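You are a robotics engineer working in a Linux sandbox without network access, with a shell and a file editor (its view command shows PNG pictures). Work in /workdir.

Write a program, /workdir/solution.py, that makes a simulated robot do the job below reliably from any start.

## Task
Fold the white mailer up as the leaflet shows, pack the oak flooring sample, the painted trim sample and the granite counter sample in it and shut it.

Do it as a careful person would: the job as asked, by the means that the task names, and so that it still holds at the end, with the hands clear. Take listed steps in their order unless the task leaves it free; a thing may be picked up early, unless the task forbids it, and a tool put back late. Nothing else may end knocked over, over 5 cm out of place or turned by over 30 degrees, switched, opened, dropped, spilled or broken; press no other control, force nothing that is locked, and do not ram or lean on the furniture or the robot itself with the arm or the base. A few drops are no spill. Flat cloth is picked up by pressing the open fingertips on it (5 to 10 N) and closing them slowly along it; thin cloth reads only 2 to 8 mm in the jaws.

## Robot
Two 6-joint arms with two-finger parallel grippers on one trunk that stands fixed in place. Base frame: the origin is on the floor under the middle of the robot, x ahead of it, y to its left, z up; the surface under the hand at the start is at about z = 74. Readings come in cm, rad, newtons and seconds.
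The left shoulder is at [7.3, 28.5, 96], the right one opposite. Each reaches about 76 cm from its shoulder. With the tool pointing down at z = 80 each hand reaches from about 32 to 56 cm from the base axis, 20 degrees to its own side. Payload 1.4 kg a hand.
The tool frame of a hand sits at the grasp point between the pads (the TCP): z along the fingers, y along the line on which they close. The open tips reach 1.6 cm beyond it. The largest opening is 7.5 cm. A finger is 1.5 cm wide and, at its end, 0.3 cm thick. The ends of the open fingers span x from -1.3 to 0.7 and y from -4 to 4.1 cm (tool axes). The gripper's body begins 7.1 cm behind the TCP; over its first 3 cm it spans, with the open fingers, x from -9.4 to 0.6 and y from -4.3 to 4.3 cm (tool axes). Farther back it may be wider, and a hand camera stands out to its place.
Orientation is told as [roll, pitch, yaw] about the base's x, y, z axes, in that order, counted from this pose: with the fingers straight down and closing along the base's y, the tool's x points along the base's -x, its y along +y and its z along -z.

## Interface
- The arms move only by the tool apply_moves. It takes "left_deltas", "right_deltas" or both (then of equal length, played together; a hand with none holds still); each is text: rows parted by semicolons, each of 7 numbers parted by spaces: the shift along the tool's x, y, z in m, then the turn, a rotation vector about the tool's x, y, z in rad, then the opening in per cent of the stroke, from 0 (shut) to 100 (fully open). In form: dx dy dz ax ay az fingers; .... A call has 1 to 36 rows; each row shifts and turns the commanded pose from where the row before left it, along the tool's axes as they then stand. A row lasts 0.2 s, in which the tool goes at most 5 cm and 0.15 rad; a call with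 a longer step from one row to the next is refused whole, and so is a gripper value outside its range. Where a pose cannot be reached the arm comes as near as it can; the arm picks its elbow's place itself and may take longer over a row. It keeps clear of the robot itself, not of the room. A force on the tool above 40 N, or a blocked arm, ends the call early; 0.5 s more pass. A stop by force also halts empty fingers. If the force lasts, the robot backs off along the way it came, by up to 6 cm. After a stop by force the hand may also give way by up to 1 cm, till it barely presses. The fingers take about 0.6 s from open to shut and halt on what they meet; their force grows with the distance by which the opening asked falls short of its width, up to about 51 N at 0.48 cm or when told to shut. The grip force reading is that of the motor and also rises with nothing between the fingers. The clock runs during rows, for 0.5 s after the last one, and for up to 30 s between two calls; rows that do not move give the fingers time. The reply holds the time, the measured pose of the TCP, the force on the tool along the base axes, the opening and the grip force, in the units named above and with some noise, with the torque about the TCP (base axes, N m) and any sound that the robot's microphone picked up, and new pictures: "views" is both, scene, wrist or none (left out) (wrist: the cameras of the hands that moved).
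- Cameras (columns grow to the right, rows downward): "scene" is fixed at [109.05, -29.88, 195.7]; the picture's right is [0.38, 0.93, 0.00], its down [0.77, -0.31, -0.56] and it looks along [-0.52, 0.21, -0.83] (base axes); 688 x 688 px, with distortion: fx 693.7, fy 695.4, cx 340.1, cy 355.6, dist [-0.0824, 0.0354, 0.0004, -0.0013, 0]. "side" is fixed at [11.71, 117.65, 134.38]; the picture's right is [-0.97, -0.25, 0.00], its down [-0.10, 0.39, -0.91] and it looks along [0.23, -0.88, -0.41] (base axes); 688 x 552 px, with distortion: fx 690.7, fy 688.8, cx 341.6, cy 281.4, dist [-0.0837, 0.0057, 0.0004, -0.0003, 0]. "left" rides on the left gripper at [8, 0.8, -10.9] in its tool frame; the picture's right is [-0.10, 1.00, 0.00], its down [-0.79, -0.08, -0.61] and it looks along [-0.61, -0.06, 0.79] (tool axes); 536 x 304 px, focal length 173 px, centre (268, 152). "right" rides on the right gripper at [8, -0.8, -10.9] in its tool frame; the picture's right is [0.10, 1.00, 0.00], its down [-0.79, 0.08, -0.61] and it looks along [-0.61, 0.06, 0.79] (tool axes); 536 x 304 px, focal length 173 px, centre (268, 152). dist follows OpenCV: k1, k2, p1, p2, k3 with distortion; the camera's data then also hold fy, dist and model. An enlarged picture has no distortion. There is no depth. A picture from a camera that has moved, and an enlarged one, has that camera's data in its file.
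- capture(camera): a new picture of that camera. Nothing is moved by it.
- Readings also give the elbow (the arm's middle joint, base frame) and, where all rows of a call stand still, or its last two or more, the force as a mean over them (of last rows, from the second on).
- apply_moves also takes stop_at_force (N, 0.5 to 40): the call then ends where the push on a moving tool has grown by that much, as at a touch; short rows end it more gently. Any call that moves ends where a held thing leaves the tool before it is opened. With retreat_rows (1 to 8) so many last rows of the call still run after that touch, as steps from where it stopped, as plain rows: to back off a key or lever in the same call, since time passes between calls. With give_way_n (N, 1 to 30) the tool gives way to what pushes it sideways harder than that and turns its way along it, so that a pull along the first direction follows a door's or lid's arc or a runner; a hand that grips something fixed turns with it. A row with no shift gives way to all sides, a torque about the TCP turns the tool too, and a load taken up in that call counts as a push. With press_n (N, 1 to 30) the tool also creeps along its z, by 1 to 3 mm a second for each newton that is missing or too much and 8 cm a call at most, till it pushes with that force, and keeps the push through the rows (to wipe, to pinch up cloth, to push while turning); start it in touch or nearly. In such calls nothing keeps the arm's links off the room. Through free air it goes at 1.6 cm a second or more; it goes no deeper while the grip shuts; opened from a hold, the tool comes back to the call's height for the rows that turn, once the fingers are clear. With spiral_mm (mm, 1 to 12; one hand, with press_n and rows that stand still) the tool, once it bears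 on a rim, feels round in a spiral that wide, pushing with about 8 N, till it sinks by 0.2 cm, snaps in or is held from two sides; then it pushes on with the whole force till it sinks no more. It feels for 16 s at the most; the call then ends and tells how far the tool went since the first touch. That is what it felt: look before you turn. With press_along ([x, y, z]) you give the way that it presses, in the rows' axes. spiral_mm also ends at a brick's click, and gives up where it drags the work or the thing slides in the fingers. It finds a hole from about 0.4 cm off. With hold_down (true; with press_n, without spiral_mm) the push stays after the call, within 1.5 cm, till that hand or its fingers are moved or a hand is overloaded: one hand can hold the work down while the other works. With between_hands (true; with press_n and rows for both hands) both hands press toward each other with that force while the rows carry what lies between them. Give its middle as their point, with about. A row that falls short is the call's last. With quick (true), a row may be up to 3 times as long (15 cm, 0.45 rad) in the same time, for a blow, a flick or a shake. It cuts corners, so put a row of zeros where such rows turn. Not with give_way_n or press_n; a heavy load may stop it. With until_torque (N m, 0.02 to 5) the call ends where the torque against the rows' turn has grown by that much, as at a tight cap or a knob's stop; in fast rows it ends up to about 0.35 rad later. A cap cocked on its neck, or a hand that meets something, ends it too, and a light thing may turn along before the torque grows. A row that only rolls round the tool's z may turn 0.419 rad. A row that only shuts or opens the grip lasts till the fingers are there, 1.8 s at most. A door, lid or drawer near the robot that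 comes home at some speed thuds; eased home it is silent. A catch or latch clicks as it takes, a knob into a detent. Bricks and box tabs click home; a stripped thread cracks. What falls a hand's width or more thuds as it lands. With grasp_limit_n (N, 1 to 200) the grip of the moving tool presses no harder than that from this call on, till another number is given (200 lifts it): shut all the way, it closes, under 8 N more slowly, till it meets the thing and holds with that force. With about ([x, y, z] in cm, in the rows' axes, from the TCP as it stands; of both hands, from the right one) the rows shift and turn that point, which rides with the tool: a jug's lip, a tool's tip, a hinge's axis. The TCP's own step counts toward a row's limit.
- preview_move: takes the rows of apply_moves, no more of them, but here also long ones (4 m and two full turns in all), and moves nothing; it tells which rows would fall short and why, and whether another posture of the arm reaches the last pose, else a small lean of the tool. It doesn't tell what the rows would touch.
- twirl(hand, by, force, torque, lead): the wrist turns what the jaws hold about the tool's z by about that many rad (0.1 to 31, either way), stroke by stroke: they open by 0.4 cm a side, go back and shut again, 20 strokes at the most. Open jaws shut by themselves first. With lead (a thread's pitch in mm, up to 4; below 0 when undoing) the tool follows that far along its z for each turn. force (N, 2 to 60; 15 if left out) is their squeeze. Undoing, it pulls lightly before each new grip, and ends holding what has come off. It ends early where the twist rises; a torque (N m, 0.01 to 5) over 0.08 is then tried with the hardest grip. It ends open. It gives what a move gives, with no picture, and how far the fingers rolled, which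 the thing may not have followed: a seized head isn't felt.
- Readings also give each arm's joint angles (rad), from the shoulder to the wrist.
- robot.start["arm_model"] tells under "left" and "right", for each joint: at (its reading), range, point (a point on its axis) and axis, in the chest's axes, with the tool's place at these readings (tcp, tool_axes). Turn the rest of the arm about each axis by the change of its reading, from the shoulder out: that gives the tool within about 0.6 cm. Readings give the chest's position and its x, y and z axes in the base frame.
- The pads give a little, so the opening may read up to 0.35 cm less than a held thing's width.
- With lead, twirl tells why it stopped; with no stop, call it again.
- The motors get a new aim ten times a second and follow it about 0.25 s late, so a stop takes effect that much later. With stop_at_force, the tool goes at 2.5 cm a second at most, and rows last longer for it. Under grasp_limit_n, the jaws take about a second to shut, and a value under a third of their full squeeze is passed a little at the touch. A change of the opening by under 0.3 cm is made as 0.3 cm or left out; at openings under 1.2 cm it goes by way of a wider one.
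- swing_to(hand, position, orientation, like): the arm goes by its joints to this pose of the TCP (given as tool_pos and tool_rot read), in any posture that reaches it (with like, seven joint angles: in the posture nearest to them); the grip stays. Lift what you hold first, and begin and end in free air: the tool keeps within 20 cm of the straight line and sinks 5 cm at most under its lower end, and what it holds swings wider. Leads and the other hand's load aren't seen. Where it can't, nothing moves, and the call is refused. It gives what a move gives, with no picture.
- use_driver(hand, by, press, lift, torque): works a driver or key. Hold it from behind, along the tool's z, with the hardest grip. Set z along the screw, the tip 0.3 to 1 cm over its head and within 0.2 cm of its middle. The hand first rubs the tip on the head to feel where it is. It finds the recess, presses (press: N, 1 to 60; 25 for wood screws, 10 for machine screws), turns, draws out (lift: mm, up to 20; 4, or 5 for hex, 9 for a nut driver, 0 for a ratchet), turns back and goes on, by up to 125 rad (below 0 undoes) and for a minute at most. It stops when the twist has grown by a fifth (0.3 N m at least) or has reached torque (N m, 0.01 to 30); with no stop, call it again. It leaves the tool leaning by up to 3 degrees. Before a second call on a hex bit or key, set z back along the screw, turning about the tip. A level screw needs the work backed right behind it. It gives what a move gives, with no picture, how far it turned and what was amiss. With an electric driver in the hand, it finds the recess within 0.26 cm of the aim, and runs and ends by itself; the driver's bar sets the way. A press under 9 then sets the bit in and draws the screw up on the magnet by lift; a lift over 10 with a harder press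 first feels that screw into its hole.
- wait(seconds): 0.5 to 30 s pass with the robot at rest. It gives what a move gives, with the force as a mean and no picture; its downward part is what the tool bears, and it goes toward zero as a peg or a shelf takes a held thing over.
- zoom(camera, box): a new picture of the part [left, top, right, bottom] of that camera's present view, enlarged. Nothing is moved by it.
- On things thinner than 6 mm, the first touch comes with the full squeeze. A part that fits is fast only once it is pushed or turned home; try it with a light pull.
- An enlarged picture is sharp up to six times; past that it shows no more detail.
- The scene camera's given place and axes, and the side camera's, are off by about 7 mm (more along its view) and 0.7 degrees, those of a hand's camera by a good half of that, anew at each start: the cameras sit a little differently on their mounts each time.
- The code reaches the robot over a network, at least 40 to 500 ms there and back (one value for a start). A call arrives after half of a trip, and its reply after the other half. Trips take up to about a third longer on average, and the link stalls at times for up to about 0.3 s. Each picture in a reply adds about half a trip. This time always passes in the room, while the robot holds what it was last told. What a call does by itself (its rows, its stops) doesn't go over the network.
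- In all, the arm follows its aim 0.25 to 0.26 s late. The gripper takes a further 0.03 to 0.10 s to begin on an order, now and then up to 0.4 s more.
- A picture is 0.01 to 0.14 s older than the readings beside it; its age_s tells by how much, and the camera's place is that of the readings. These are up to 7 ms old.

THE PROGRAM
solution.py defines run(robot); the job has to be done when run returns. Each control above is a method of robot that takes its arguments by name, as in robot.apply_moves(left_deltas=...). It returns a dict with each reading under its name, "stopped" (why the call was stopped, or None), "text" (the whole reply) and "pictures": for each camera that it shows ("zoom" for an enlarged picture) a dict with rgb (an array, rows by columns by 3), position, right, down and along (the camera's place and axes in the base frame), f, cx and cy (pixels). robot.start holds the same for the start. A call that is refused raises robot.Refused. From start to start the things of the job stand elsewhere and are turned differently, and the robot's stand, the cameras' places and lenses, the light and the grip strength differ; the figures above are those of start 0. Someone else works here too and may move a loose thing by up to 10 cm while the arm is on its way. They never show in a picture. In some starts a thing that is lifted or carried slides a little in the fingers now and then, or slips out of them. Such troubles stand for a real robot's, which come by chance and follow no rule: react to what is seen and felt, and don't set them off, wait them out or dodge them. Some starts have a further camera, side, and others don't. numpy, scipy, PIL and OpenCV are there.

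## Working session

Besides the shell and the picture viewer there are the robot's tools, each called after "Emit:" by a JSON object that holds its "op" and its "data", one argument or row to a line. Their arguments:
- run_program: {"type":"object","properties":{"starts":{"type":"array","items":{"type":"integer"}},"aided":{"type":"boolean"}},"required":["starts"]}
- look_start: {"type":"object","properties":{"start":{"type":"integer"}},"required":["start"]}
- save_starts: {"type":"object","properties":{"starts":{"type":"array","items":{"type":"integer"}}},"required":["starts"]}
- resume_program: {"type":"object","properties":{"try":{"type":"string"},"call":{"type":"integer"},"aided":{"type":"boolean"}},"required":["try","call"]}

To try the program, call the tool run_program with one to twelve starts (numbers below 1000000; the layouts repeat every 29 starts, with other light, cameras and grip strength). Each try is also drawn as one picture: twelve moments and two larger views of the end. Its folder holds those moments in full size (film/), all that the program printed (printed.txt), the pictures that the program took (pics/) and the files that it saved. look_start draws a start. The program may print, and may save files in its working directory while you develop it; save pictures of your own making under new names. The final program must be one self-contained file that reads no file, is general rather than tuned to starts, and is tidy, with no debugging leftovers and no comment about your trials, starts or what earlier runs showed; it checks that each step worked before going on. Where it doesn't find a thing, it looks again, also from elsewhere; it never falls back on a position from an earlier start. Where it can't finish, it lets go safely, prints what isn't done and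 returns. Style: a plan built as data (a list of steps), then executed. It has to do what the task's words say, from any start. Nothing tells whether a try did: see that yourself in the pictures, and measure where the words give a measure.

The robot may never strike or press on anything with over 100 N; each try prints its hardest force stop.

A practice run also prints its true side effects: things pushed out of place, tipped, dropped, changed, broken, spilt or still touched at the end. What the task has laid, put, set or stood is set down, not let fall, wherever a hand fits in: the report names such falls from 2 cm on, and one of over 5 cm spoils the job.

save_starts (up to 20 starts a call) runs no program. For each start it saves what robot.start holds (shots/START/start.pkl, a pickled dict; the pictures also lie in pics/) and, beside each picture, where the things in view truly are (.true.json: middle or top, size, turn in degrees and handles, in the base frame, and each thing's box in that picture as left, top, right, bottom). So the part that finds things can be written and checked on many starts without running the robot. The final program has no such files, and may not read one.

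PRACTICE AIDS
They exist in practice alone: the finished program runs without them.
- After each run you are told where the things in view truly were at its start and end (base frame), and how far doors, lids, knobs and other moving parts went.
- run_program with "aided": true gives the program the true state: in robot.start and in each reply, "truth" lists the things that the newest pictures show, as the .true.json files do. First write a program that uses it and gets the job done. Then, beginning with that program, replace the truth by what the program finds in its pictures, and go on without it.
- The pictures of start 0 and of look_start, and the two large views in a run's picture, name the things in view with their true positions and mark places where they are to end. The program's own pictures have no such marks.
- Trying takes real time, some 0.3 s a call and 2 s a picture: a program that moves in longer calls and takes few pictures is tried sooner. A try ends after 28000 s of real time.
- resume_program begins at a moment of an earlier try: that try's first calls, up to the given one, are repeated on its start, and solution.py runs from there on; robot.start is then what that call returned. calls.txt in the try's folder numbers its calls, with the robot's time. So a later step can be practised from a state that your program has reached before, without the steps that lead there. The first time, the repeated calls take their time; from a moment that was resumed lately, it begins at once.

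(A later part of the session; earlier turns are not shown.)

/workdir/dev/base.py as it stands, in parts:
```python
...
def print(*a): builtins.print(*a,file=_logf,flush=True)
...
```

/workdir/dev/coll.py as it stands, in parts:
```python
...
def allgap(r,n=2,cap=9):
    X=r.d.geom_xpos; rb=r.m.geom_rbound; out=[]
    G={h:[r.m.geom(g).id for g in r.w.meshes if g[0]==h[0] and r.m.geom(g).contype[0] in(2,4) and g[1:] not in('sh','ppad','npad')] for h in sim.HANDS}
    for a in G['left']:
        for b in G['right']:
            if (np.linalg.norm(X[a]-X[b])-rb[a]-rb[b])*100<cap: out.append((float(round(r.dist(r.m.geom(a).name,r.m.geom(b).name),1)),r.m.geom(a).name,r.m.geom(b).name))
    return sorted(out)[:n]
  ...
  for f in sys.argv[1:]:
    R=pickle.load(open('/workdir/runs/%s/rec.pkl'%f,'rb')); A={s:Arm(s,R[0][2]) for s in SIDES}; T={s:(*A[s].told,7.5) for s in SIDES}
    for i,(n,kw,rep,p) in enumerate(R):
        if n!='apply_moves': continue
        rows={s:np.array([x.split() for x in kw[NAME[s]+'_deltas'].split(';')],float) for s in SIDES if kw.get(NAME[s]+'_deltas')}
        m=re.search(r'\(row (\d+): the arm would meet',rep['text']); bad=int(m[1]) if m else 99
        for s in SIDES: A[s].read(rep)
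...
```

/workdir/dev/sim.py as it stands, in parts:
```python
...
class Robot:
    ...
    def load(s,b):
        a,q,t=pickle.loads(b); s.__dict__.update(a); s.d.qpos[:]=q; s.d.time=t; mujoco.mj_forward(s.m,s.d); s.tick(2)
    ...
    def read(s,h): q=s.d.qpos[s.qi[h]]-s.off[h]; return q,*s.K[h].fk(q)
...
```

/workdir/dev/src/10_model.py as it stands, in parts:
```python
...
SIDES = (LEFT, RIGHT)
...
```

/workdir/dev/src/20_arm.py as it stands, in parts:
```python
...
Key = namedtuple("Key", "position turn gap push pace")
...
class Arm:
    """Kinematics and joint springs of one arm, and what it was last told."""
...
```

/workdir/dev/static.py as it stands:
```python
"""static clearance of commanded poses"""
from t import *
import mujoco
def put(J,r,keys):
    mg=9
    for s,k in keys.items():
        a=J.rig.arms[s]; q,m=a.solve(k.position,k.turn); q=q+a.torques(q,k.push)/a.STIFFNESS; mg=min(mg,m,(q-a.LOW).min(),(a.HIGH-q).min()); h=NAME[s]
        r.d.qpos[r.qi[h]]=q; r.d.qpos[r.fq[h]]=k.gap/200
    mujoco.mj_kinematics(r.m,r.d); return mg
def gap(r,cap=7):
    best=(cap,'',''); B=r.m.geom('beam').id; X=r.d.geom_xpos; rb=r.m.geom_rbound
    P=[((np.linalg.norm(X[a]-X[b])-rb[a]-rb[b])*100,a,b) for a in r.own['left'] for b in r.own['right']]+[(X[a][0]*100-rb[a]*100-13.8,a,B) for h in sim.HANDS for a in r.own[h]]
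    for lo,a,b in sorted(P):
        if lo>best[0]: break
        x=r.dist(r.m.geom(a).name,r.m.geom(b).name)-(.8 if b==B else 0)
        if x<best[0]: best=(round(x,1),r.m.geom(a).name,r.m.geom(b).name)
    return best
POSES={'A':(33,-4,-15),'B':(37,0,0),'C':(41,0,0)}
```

```bash
cd /workdir/dev && cat > coll3.py <<'E'
from coll import *
import collections
def pairs(P):
    put(J,r,{s:Key(*P[s],np.zeros(3),1) for s in SIDES}); o={}
    for d,a,b in allgap(r,999,16):
        k=tuple(x[2:] if x[1] in 'pn' else x[1:] for x in (a,b)); o.setdefault(k,d)
    return o
best={}; B=[]
for f in '013_start9 013_start24 014_start7 014_start25 014_start17 015_start17 015_start24 015_start25 015_start7 015_start9 016_start24'.split():
    R=pickle.load(open('/workdir/runs/%s/rec.pkl'%f,'rb')); A={s:Arm(s,R[0][2]) for s in SIDES}
    for i,(n,kw,rep,p) in enumerate(R):
        if n!='apply_moves': continue
        for s in SIDES: A[s].read(rep)
        o=pairs({s:(*A[s].reading,A[s].gap) for s in SIDES})
        if 'would meet' in rep['text']:
            if f[:3]=='015': B.append((f,o))
            break
        if f[:3]!='015':
            for k,d in o.items(): k=tuple(sorted(k)); best[k]=min(best.get(k,99),d)
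for f,o in B: print(f,[(k,d,best.get(tuple(sorted(k)),99)) for k,d in o.items() if d<best.get(tuple(sorted(k)),99)][:9])
E
python3 coll3.py | tr -d "'"
```

```text
015_start17 [((base, cam), 7.2, 7.4), ((motor, cam), 10.8, 11.0), ((w1, elb), 11.0, 14.1), ((w1, up), 12.0, 16.0), ((w4, elb), 12.1, 99), ((fore, elb), 12.2, 15.6), ((fore, up), 13.4, 17.5), ((w4, up), 14.0, 19.7), ((barrel, elb), 14.9, 99)]
015_start24 [((base, cam), 5.8, 7.4), ((base, mast), 6.2, 7.0), ((web, cam), 6.2, 7.8), ((web, mast), 6.8, 7.7), ((rail, cam), 6.8, 7.5), ((blade, cam), 7.8, 8.9), ((motor, cam), 9.7, 11.0), ((w4, elb), 12.4, 99), ((motor, elb), 12.5, 99)]
015_start25 [((motor, elb), 11.6, 99), ((w4, elb), 12.7, 99), ((w1, elb), 12.8, 14.1), ((barrel, elb), 13.0, 99), ((rail, elb), 13.1, 99), ((motor, up), 13.9, 21.6), ((base, elb), 14.6, 99), ((w4, up), 14.7, 19.7), ((w1, up), 15.0, 16.0)]
015_start7 [((base, mast), 6.8, 7.0), ((base, cam), 7.0, 7.4), ((web, cam), 7.1, 7.8), ((web, mast), 7.1, 7.7), ((blade, cam), 8.7, 8.9), ((motor, cam), 10.6, 11.0), ((w1, elb), 11.3, 14.1), ((w1, up), 12.9, 16.0), ((w4, elb), 12.9, 99)]
015_start9 [((w1, elb), 10.4, 14.1), ((motor, elb), 10.6, 99), ((w4, elb), 10.6, 99), ((barrel, elb), 11.4, 99), ((w1, up), 11.9, 16.0), ((w4, up), 12.1, 19.7), ((fore, elb), 12.6, 15.6), ((motor, up), 12.6, 21.6), ((rail, elb), 12.8, 99)]
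```

```bash
cd /workdir; ls dev dev/src dev/exp; wc -l dev/src/* dev/*.py dev/exp/head.py dev/exp/e16.py
```

```text
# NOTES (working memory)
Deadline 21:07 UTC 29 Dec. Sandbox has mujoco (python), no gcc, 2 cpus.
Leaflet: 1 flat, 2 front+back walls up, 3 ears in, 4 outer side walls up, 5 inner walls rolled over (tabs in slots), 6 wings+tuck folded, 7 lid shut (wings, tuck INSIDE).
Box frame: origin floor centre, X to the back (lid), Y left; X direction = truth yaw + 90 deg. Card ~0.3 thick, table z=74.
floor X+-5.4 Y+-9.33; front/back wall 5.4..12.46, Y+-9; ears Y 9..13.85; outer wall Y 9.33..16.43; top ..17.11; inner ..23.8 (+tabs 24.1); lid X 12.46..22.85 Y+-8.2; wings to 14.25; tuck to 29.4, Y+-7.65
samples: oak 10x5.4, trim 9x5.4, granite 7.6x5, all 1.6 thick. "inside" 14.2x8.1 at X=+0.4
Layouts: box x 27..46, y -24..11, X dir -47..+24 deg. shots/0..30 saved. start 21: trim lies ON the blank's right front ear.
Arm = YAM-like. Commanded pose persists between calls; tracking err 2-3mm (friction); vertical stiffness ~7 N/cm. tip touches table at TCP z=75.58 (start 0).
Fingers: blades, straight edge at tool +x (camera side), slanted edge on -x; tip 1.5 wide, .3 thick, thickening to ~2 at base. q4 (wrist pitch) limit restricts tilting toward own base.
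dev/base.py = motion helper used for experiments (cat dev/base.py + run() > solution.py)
REAL SIM IS SLOW: ~8 s real per sim s + ~4.5 min overhead per run. log to log.txt not print (reply echoes prints). dev/last.sh shows log+montage (pics/m.png)
Friction-lift of flat flap edge w/ fingertip works up to ~20deg w/ 4-8N preload (lateral arm stiffness ~2.7N/cm, deadband .5cm), then slips; crease elastic at <=8deg, k~0.8 Ncm/deg per 10.5cm. Holding with 12N slid at ~9N push.
Starts in one run_program call run IN PARALLEL (>=4). Reply costs ~1.5k tokens per start. dev/lg.sh RUN shows log; dev/mont.py RUN 'pattern' cols width -> pics/m.png
Friction lift WORKS with open jaws, INNER pad face of outer finger, tool tilt 10deg toward flap, N=7.5N radial + 2.5N tangential, hold hand ~22N (ear to 83deg, inner wall to 68). Outer face of closed fingers slipped at 22deg.
Crease set: 83->40, 68->33, 22->8.5, 6->0.4; peak moment at ~15deg then softens. When a row is 'out of reach' the commanded pose resets (must resync).
Run 009: ear set: 70->33,118->59,154->78,172->92 (1s), 172 held +5s ->103 (CREEP). inner wall 154/top 26 -> 82/10 (inner yields first, top little). Over-bend by pushing with closed tip along arc r=3.6..5 works.
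Single-point hold: blank PIVOTS if push line misses the hold point (start 24).
data: runs/009_start3/prev.pkl (previews), runs/009_start10/pics.pkl (hand cam pics), runs/009_*/log.pkl (cmd vs readings)
dev:
A.txt
B.txt
C.txt
a.py
b.py
base.py
blank.py
build.sh
c.py
calib.py
calls.py
coll.py
coll2.py
coll3.py
edges.py
exp
fithand.py
fitk.py
kin.py
l14.py
lg.sh
mont.py
pre.py
rectall.py
rectbase.py
sim.py
src
st
static.py
t.py

dev/exp:
e11.py
e14.py
e15.py
e16.py
head.py

dev/src:
10_model.py
20_arm.py
30_truth.py
40_hands.py
50_steps.py
  109 dev/src/10_model.py
  179 dev/src/20_arm.py
   26 dev/src/30_truth.py
  119 dev/src/40_hands.py
  241 dev/src/50_steps.py
   12 dev/a.py
    5 dev/b.py
   90 dev/base.py
   28 dev/blank.py
    9 dev/c.py
   21 dev/calib.py
   12 dev/calls.py
   25 dev/coll.py
   21 dev/coll2.py
   20 dev/coll3.py
   12 dev/edges.py
   45 dev/fithand.py
   16 dev/fitk.py
   29 dev/kin.py
    9 dev/l14.py
   13 dev/mont.py
    5 dev/pre.py
   14 dev/rectall.py
   18 dev/rectbase.py
  246 dev/sim.py
   18 dev/static.py
   28 dev/t.py
   51 dev/exp/head.py
   59 dev/exp/e16.py
 1480 total
```

```bash
cd /workdir/dev; cat src/10_model.py src/20_arm.py
```

```text
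"""Folds the white mailer, packs the three samples in it and shuts it.

Lengths are in cm, forces in N. The mailer's frame has its origin on the table under the middle
of its floor, X toward the lid and Y to the left. Moves are written for the left side and
mirrored for the right one.
"""
import re
from collections import namedtuple

import cv2
import numpy as np
from scipy.spatial.transform import Rotation

X, Y, Z = np.eye(3)
LEFT, RIGHT = 1, -1
SIDES = (LEFT, RIGHT)
NAME = {LEFT: "left", RIGHT: "right"}
TABLE = 74.0
CARD = 0.3


class Trouble(Exception):
    """A step did not come out as it should."""


def vec(*parts):
    return np.array(parts, float)


def unit(v):
    return v / np.linalg.norm(v)


def cos(degrees):
    return np.cos(np.radians(degrees))


def sin(degrees):
    return np.sin(np.radians(degrees))


def cross(a, b):
    return np.array([a[1] * b[2] - a[2] * b[1], a[2] * b[0] - a[0] * b[2], a[0] * b[1] - a[1] * b[0]])


def rotation(vector):
    return cv2.Rodrigues(np.asarray(vector, float))[0]


def rotvec(matrix):
    return Rotation.from_matrix(matrix).as_rotvec()


def about(axis, degrees):
    return rotation(np.radians(degrees) * axis)


def wrapped(degrees, period=360):
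    return (degrees + period / 2) % period - period / 2


# ---------------------------------------------------------------- the blank

Panel = namedtuple("Panel", "parent hinge axis outline")


def cut_blank():
    """The flat blank's panels, parents first; a positive angle about `axis` folds a panel up."""
    def both_halves(half):
        return half + [(x, -y) for x, y in half[::-1]]

    panels = {
        "floor": (None, (0, 0), Z, both_halves([(-5.4, 9.33), (5.4, 9.33)])),
        "front wall": ("floor", (-5.4, 0), Y, both_halves([(-5.4, 9), (-12.46, 9)])),
        "back wall": ("floor", (5.4, 0), -Y, both_halves([(5.4, 9), (12.46, 9)])),
        "lid": ("back wall", (12.46, 0), -Y, both_halves([(12.46, 8.2), (22.85, 8.2)])),
        "tuck": ("lid", (22.85, 0), -Y,
                 both_halves([(22.85, 7.65), (27.5, 7.65), (28.45, 7.4), (29.15, 6.7), (29.4, 5.75)])),
    }
    ear = [(5.75, 9), (12.2, 9), (12.15, 11.5), (10.7, 13.85), (6.1, 13.85), (5.75, 13.5)]
    wing = [(12.85, 8.2), (22.3, 8.2), (20.2, 14.25), (17.3, 14.2), (15.5, 13), (14, 11.5), (13, 9.5)]
    for side in SIDES:
        own = NAME[side] + " "
        for name, parent, outline in (
                ("front ear", "front wall", [(-x, y) for x, y in ear]),
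                ("back ear", "back wall", ear),
                ("outer wall", "floor", [(-5.55, 9.33), (5.55, 9.33), (5.55, 16.43), (-5.55, 16.43)]),
                ("wall top", own + "outer wall", [(-5.2, 16.43), (5.2, 16.43), (5.2, 17.11), (-5.2, 17.11)]),
                ("inner wall", own + "wall top", [(-5.15, 17.11), (5.15, 17.11), (4.85, 23.8), (-4.85, 23.8)]),
                ("wing", "lid", wing)):
            panels[own + name] = (parent, (0, side * outline[0][1]), side * X, [(x, side * y) for x, y in outline])
    return {name: Panel(parent, vec(*hinge, CARD / 2), axis, np.array([(x, y, CARD / 2) for x, y in outline]))
            for name, (parent, hinge, axis, outline) in panels.items()}


PANELS = cut_blank()
CREASES = [name for name in PANELS if name != "floor"]


def panel_frames(angles):
    """Each panel's rotation and shift from its flat place, given the creases' angles in degrees."""
    frames = {"floor": (np.eye(3), np.zeros(3))}
    for name in CREASES:
        panel = PANELS[name]
        turn, (parent_turn, parent_shift) = about(panel.axis, angles[name]), frames[panel.parent]
        frames[name] = (parent_turn @ turn, parent_turn @ (panel.hinge - turn @ panel.hinge) + parent_shift)
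    return frames


# ---------------------------------------------------------------- the arms

DOWN = np.diag([-1.0, 1.0, -1.0])
FINGERTIP = vec(0, 0, 1.6)
FULL_GAP = 7.5

Key = namedtuple("Key", "position turn gap push pace")
Key.__doc__ = "A TCP pose with the jaws' gap, the force that the fingertips exert and the cm per row on the way there."


class Arm:
    """Kinematics and joint springs of one arm, and what it was last told."""

    UPPER, FORE, KINK, WRIST, TOOL = 26.4, 25.224, 0.2402, 7.41, vec(4.43, 0, 16.61)
    LOW = vec(-2.58, -1.535, 0.035, -1.535, -1.535, -2.059)
    HIGH = vec(2.58, 2.059, 3.054, 1.535, 1.535, 2.059)
    STIFFNESS = vec(7000, 6900, 6300, 1570, 1280, 1120)
    FRICTION = vec(30, 70, 65, 14, 12, 7)

    def __init__(self, side, reply):
        self.side, self.name, self.base = side, NAME[side], vec(6, 30 * side, 96)
        self.offset = np.zeros(6)
        self.trim = np.zeros(6)
        self.lead = np.zeros(6)
        self.read(reply)
        self.take_over(self.gap)
        if np.linalg.norm(rotvec(self.told[1] @ DOWN)) < 0.04:
            self.told = (self.told[0], DOWN)

    def read(self, reply):
        self.reading = (np.array(reply[self.name + "_tool_pos"], float),
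                        Rotation.from_euler("xyz", reply[self.name + "_tool_rot"]).as_matrix() @ DOWN)
        self.joints = self.solve(*self.reading)[0]
        self.gap = reply[self.name + "_gripper_width"]
        self.force = np.array(reply[self.name + "_force"], float)

    def take_over(self, gap):
        """Goes on from where the arm stands."""
        self.told = self.reading
        self.key = Key(*self.pose(), gap, np.zeros(3), 3)
        self.aim = self.joints + self.offset

    def fall_back(self, before, after, lack):
        """Goes on from a row that ended so many cm short."""
        (position, turn), self.key, self.aim = after
        step = position - before[0][0]
        self.told = (position - step * min(1, lack / (np.linalg.norm(step) + 1e-9)), turn)

    def pose(self):
        return self.chain(self.joints + self.offset)[:2]

    def chain(self, q):
        """The TCP's position and turn, and a point on each joint's axis with that axis."""
        out = vec(np.cos(q[0]), np.sin(q[0]), 0)
        across = vec(-out[1], out[0], 0)

        def ray(angle):
            return np.sin(angle) * out + np.cos(angle) * Z

        shoulder = self.base + 2 * out
        elbow = shoulder + self.UPPER * ray(q[1])
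        pitch = elbow + self.FORE * ray(q[1] + q[2] - self.KINK)
        link, yaw_axis = ray(q[1:4].sum()), ray(q[1:4].sum() + np.pi / 2)
        wrist = pitch + self.WRIST * link
        z = np.cos(q[4]) * link + np.sin(q[4]) * cross(yaw_axis, link)
        x = np.cos(q[5]) * yaw_axis + np.sin(q[5]) * cross(z, yaw_axis)
        turn = np.column_stack([x, cross(z, x), z])
        return (wrist + turn @ self.TOOL, turn, np.array([self.base, shoulder, elbow, pitch, wrist, wrist]),
                np.array([Z, across, across, across, yaw_axis, z]))

    def solve(self, position, turn):
        """The joint angles of a pose, and by how many rad they keep off the nearest limit."""
        wrist, z = position - turn @ self.TOOL - self.base, turn[:, 2]
        swing = np.arctan2(wrist[1], wrist[0])
        out = vec(np.cos(swing), np.sin(swing), 0)
        yaw = -np.arcsin(np.clip(z @ vec(-out[1], out[0], 0), -1, 1))
        dip = np.arctan2(z @ out, z[2]) % (2 * np.pi)
        yaw_axis = np.cos(dip) * out - np.sin(dip) * Z
        roll = np.arctan2(turn[:, 0] @ cross(z, yaw_axis), turn[:, 0] @ yaw_axis)
        far, high = wrist @ out - 2 - self.WRIST * np.sin(dip), wrist[2] - self.WRIST * np.cos(dip)
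        span = np.hypot(far, high)
        bend = np.arccos(np.clip((span ** 2 - self.UPPER ** 2 - self.FORE ** 2) / (2 * self.UPPER * self.FORE), -1, 1))
        lift = np.arctan2(far, high) - np.arctan2(self.FORE * np.sin(bend), self.UPPER + self.FORE * np.cos(bend))
        q = vec(swing, lift, bend + self.KINK, dip - lift - bend - self.KINK, yaw, roll)
        return q, min((q - self.LOW).min(), (self.HIGH - q).min(), (self.UPPER + self.FORE - span) / 10)

    def torques(self, q, push):
        position, turn, points, axes = self.chain(q)
        return np.cross(axes, position + turn @ FINGERTIP - points) @ push

    def row(self, key):
        """The row that brings the true hand to the key, allowing for soft joints and their friction."""
        q, margin = self.solve(key.position, key.turn)
        if margin < 0: log('      IK', self.name, np.round(q, 2), '%.2f' % margin)
        slack = self.FRICTION / self.STIFFNESS
        self.lead = np.clip(self.lead + q - self.aim, -slack, slack)
        order = q - self.offset + self.trim + self.lead + self.torques(q, key.push) / self.STIFFNESS
        position, turn = self.chain(np.clip(order, self.LOW + 0.01, self.HIGH - 0.01))[:2]
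        shift, spin = self.told[1].T @ (position - self.told[0]), rotvec(self.told[1].T @ turn)
        shift, spin = (np.round(v * min(1, most / (np.linalg.norm(v) + 1e-9)), 5)
                       for v, most in ((shift / 100, 0.049), (spin, 0.148)))
        self.told = (self.told[0] + self.told[1] @ shift * 100, self.told[1] @ rotation(spin))
        self.key, self.aim = key, q
        return " ".join("%.5f" % v for v in (*shift, *spin)) + " %.1f" % min(100, 100 * key.gap / FULL_GAP)

    def between(self, keys):
        """One key for each row on straight lines through the keys."""
        rows, last = [], self.key
        for key in keys:
            spin = rotvec(last.turn.T @ key.turn)
            count = int(max(1, *np.ceil([np.linalg.norm(key.position - last.position) / key.pace - 1e-6,
                                         np.linalg.norm(spin) / 0.13, np.linalg.norm(key.push - last.push) / 6,
                                         abs(key.gap - last.gap) / 2.6])))
            for share in np.arange(1, count + 1) / count:
                position, gap, push = (a + (b - a) * share for a, b in (
                    (last.position, key.position), (last.gap, key.gap), (last.push, key.push)))
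                rows.append(Key(position, last.turn @ rotation(spin * share), gap, push, key.pace))
            last = key
        return rows

    def swing(self, start, end):
        """Keys from one pose to another by the joints."""
        a, b = self.solve(start.position, start.turn)[0], self.solve(end.position, end.turn)[0]
        coarse = [self.chain(q)[:2] for q in np.linspace(a, b, 9)]
        count = int(1 + 8 * max(max(np.linalg.norm(p - q) / 4.2, np.linalg.norm(rotvec(r.T @ s)) / 0.125)
                                for (p, r), (q, s) in zip(coarse, coarse[1:])))
        return [Key(*self.chain(a + (b - a) * share)[:2], start.gap + (end.gap - start.gap) * share, end.push, 4.5)
                for share in np.arange(1, count + 1) / count]


class Rig:
    """Plays keys on the two arms."""

    def __init__(self, robot):
        self.robot, self.reply = robot, robot.start
        self.arms = {side: Arm(side, robot.start) for side in SIDES}

    def take(self, reply):
        self.reply = reply
        for arm in self.arms.values():
            arm.read(reply)
        return reply

    def move(self, paths, **options):
        """Plays a list of keys on each of the given sides, together."""
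        rows = {side: self.arms[side].between(keys) for side, keys in paths.items()}
        count = max(map(len, rows.values()))
        rows = {side: keys + keys[-1:] * (count - len(keys)) for side, keys in rows.items()}
        for first in range(0, count, 36):
            deltas, trail = {}, {}
            for side, keys in rows.items():
                arm = self.arms[side]
                trail[side], texts = [(arm.told, arm.key, arm.aim)], []
                for key in keys[first:first + 36]:
                    texts.append(arm.row(key))
                    trail[side].append((arm.told, arm.key, arm.aim))
                deltas[NAME[side] + "_deltas"] = ";".join(texts)
            reply = self.take(self.robot.apply_moves(**deltas, **options))
            if reply["stopped"]:
                for side in rows:
                    self.arms[side].take_over(self.arms[side].key.gap)
                raise Trouble(reply["stopped"])
            short = re.findall(r"(left|right) hand out of reach.*?row (\d+).*?short by ([\d.]+) cm", reply["text"])
            if short:
                row = min(int(number) for _, number, _ in short)
                for side in rows:
                    lack = sum(float(cm) for name, _, cm in short if name == NAME[side])
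                    self.arms[side].fall_back(trail[side][row - 1], trail[side][row], lack)
                raise Trouble("the %s hand fell short" % short[0][0])

    def settle(self, side):
        """In free air, takes up what the arm lacks to its key."""
        arm = self.arms[side]
        arm.trim = np.clip(arm.trim + 0.8 * (arm.aim - arm.joints - arm.offset), -0.05, 0.05)

    def wait(self, seconds):
        self.take(self.robot.wait(seconds=seconds))
```

```bash
cd /workdir/dev; cat src/30_truth.py src/40_hands.py
```

```text
import os
SHOOT=('slid','front lifted','front folded','released','ear lifted','ear folded','inner lifted','over ear','back held','outer up','pushed','side let go','gripped','over box','packed','lid held','tuck folded','lid let go','wings let go','by lid','end')
class Eyes:
    """Stand-in for vision: reads the truth."""
    def __init__(self, rig):
        self.rig=rig; self.angle={n:0. for n in CREASES}; self.place=np.zeros(3); self.n=0; self.shown={}; self.samples={}; self.note(rig.reply)
    def note(self,r):
        for t in r.get('truth') or []:
            n=t['name']
            if n=='white mailer': self.place=vec(*t['centre'][:2],wrapped(t['yaw']+90)); self.tilt=t.get('tilt')
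            elif 'now' in t and n.startswith('white mailer'): self.angle[n[13:].replace('lid wing','wing').replace('tuck flap','tuck')]=t['now']
            elif 'sample' in n: self.samples[n]=t
    def look(self,tag='',at=(0,0,4),rad=24):
        R=self.rig.robot
        if hasattr(R,'snap'): self.note(self.rig.take(R.wait(.3))); R.snap(tag)
        else:
            name='side' if 'side' in R.start['pictures'] else 'scene'; cam=R.start['pictures'][name]
            P=vec(*self.place[:2],TABLE)+about(Z,self.place[2])@vec(*at)-cam['position']; u,v=vec(P@cam['right'],P@cam['down'])/(P@cam['along'])*cam['f']+[cam['cx'],cam['cy']]; r=rad*cam['f']/np.linalg.norm(P); H,W=cam['rgb'].shape[:2]
            if tag in SHOOT:
                for c in ('left','right'): self.note(R.capture(camera=c))
            if tag in ('slid','front folded','back held','side let go','wings let go','end'): self.note(R.capture(camera='scene'))
            o=R.zoom(camera=name,box=[int(max(0,u-r)),int(max(0,v-r*H/W)),int(min(W,u+r)),int(min(H,v+r*H/W))]); self.note(o)
            im=o['pictures']['zoom']['rgb'][...,::-1].copy(); cv2.putText(im,'%d %s'%(self.n,tag),(3,22),0,.8,(0,255,255),2); cv2.imwrite('s%02d.png'%self.n,im); self.n+=1
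        if tag not in os.environ.get("QUIET","").split(","): log('%d %-12s t%.0f'%(self.n-1,tag,self.rig.reply['t']),np.round(self.place,1),'tilt %.0f'%self.tilt,' '.join('%s=%.0f'%(''.join(w[0] for w in n.split()) if ' ' in n else n,a) for n,a in self.angle.items() if abs(a-self.shown.get(n,0))>1.5 and not self.shown.update({n:a})),*([] if hasattr(R,'snap') else ['\n        ']+['%s tip %s gap %.2f F %s'%(NAME[s][0],np.round(about(Z,-self.place[2])@(a.pose()[0]+a.pose()[1]@FINGERTIP-vec(*self.place[:2],TABLE)),1),a.gap,np.round(a.force)) for s,a in self.rig.arms.items()]))


# ---------------------------------------------------------------- moves in the mailer's frame

def tool(heading=0, lean=0, bank=0):
    """A turn of the left tool: about the vertical, then fingers forward, then fingers toward its right."""
    return about(Z, heading) @ about(Y, -lean) @ about(X, -bank) @ DOWN


def sided(side, name):
    return NAME[side] + " " + name


class Hands:
    """The moves that the steps are made of."""

    def __init__(self, rig, eyes):
        self.rig, self.eyes = rig, eyes

    def frame(self, side, place=None):
        """The matrix and origin that take the mailer's frame, mirrored for the right side, to the base."""
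        x, y, heading = self.eyes.place if place is None else place
        return about(Z, heading) @ np.diag([1, side, 1]), vec(x, y, TABLE)

    def key(self, side, at, turn, gap=0, finger=0, push=(0, 0, 0), pace=3, place=None):
        """The key with the fingertips' middle (or the pad of finger +1 or -1) at a point."""
        axes, origin = self.frame(side, place)
        position = origin + axes @ (vec(*at) - turn @ (FINGERTIP + finger * gap / 2 * Y))
        return Key(position, axes @ turn @ np.diag([1, side, 1]), gap, axes @ vec(*push), pace)

    def tip(self, side, finger=0):
        """Where the fingertips have got to."""
        arm, (axes, origin) = self.rig.arms[side], self.frame(side)
        position, turn = arm.pose()
        return axes.T @ (position + turn @ (FINGERTIP + side * finger * arm.gap / 2 * Y) - origin)

    def move(self, side, *keys, **options):
        self.rig.move({side: keys}, **options)

    def route(self, side, key, height=9):
        """Keys that go up to the height, swing over and come down to the key."""
        arm = self.rig.arms[side]
        start, end = (k._replace(position=vec(*k.position[:2], max(k.position[2], TABLE + height + 1.6)),
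                                 push=np.zeros(3), pace=4) for k in (arm.key, key))
        return [arm.key._replace(push=np.zeros(3))] * 2 * bool(arm.key.push.any()) + [start] + arm.swing(start, end) + [key]

    def reach(self, keys, height=9):
        """Brings the hands to keys in free air."""
        paths = {side: self.route(side, key, height) for side, key in keys.items()}
        if len(paths) == 2:
            shifts = [key.position[1] - self.rig.arms[side].key.position[1] for side, key in keys.items()]
            behind = RIGHT if sum(shifts) > 0 else LEFT
            paths[behind] = [self.rig.arms[behind].key] * int(min(6, abs(sum(shifts)) / 4)) + paths[behind]
        self.rig.move(paths)
        for side in keys:
            self.rig.settle(side)

    def rest_key(self, side):
        return self.key(side, (-4, 25, 13), tool(-30, 15), FULL_GAP)

    def rest(self, *sides):
        self.reach({side: self.rest_key(side) for side in sides})

    def let_go(self, side, gap, away):
        """Eases off where the hand stands, opens it and takes it away."""
        arm = self.rig.arms[side]
        key = Key(*arm.pose(), arm.key.gap, np.zeros(3), 3)
        self.move(side, key, key._replace(gap=gap), key._replace(gap=gap),
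                  key._replace(gap=gap, position=key.position + self.frame(side)[0] @ away))

    def press_keys(self, side, at, turn, force):
        """The keys above a point of the flat card, on it and pressing on it."""
        return (self.key(side, (*at, 2.5), turn), self.key(side, (*at, 0), turn, pace=1.3),
                self.key(side, (*at, CARD), turn, push=-force * Z))

    def arrive(self, side, key, hold, height=9):
        """Brings one hand to a key in free air, and the other down on the blank unless it is there already."""
        held = self.rig.arms[-side].key
        if held.push.any() and np.linalg.norm(held.position - hold[-1].position) < 1.2:
            self.reach({side: key}, height)
        else:
            self.reach({side: key, -side: hold[0]}, height)
            self.move(-side, *hold[1:])

    def lift_edge(self, side, edge, inward, width, turn, finger, hold, gap, press, drag, top, down=4):
        """Presses a pad against a flat flap's edge and takes it up, while the other hand holds the blank."""
        edge = vec(*edge, 0)

        def key(at, **more):
            return self.key(side, at, turn, gap, finger, **more)

        self.arrive(side, key(edge - 1.5 * inward + 2.5 * Z), hold)
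        self.move(side, key(edge - 1.5 * inward - 0.2 * Z, pace=1.3), key(edge - 1.5 * inward, push=-4 * Z),
                  key(edge, push=-4 * Z, pace=0.8), *(key(edge, push=share * press * inward - down * Z) for share in (0, 0.5, 1)))
        hinge = self.tip(side, finger) + width * inward
        log('      pre', np.round(self.tip(side, finger) - edge, 2), np.degrees(rotvec(self.frame(side)[0].T @ self.rig.arms[side].pose()[1] @ np.diag([1, side, 1]) @ turn.T)).round(0), 'F', (self.frame(side)[0].T @ self.rig.arms[side].force).round(0))
        keys = []
        for angle in [a for a in (0, 0.25, 0.5, 1, 2, 4, 7, 10, 18, 28, 38, 50) if a < top] + [top]:
            ray, onward = sin(angle) * Z - cos(angle) * inward, cos(angle) * Z + sin(angle) * inward
            push = (np.interp(angle, (0, 0.5, 1, 2, 10), (-0.6 * down, -1.5, -0.5, 0, drag)) * onward
                    - np.interp(angle, (20, 60), (press, 3)) * ray)
            keys.append(key(hinge + width * ray, push=push, pace=0.5 if angle < 30 else 0.8))
        end = hinge + width * ray
        self.move(side, *keys, key(end), key(end + 0.5 * inward + 2.5 * Z, pace=1.5))

    def crease(self, side, hinge, flat, normal, radius, turn, start, end, dwell, force, overlap=0):
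        """Keys that push a flap round its hinge with the shut fingers, keep it there and let it come back.

        While the flap is too low for the tips to get under it, its edge lies `overlap` up the fingers.
        """
        def key(angle, push, pace=1.4):
            ray, onward = cos(angle) * flat + sin(angle) * normal, cos(angle) * normal - sin(angle) * flat
            at = hinge + radius * ray - 0.6 * onward
            if overlap and turn[:, 2] @ onward < 0:
                at = at + overlap * (ray + turn[:, 2])
            return self.key(side, at, turn, push=push * onward, pace=pace)

        keys = [key(angle, force) for angle in np.linspace(start, end, 2 + int((end - start) / 20))]
        return keys + keys[-1:] * round(dwell / 0.2) + [key(end - 20, 0), key(end - 40, 0)]
```

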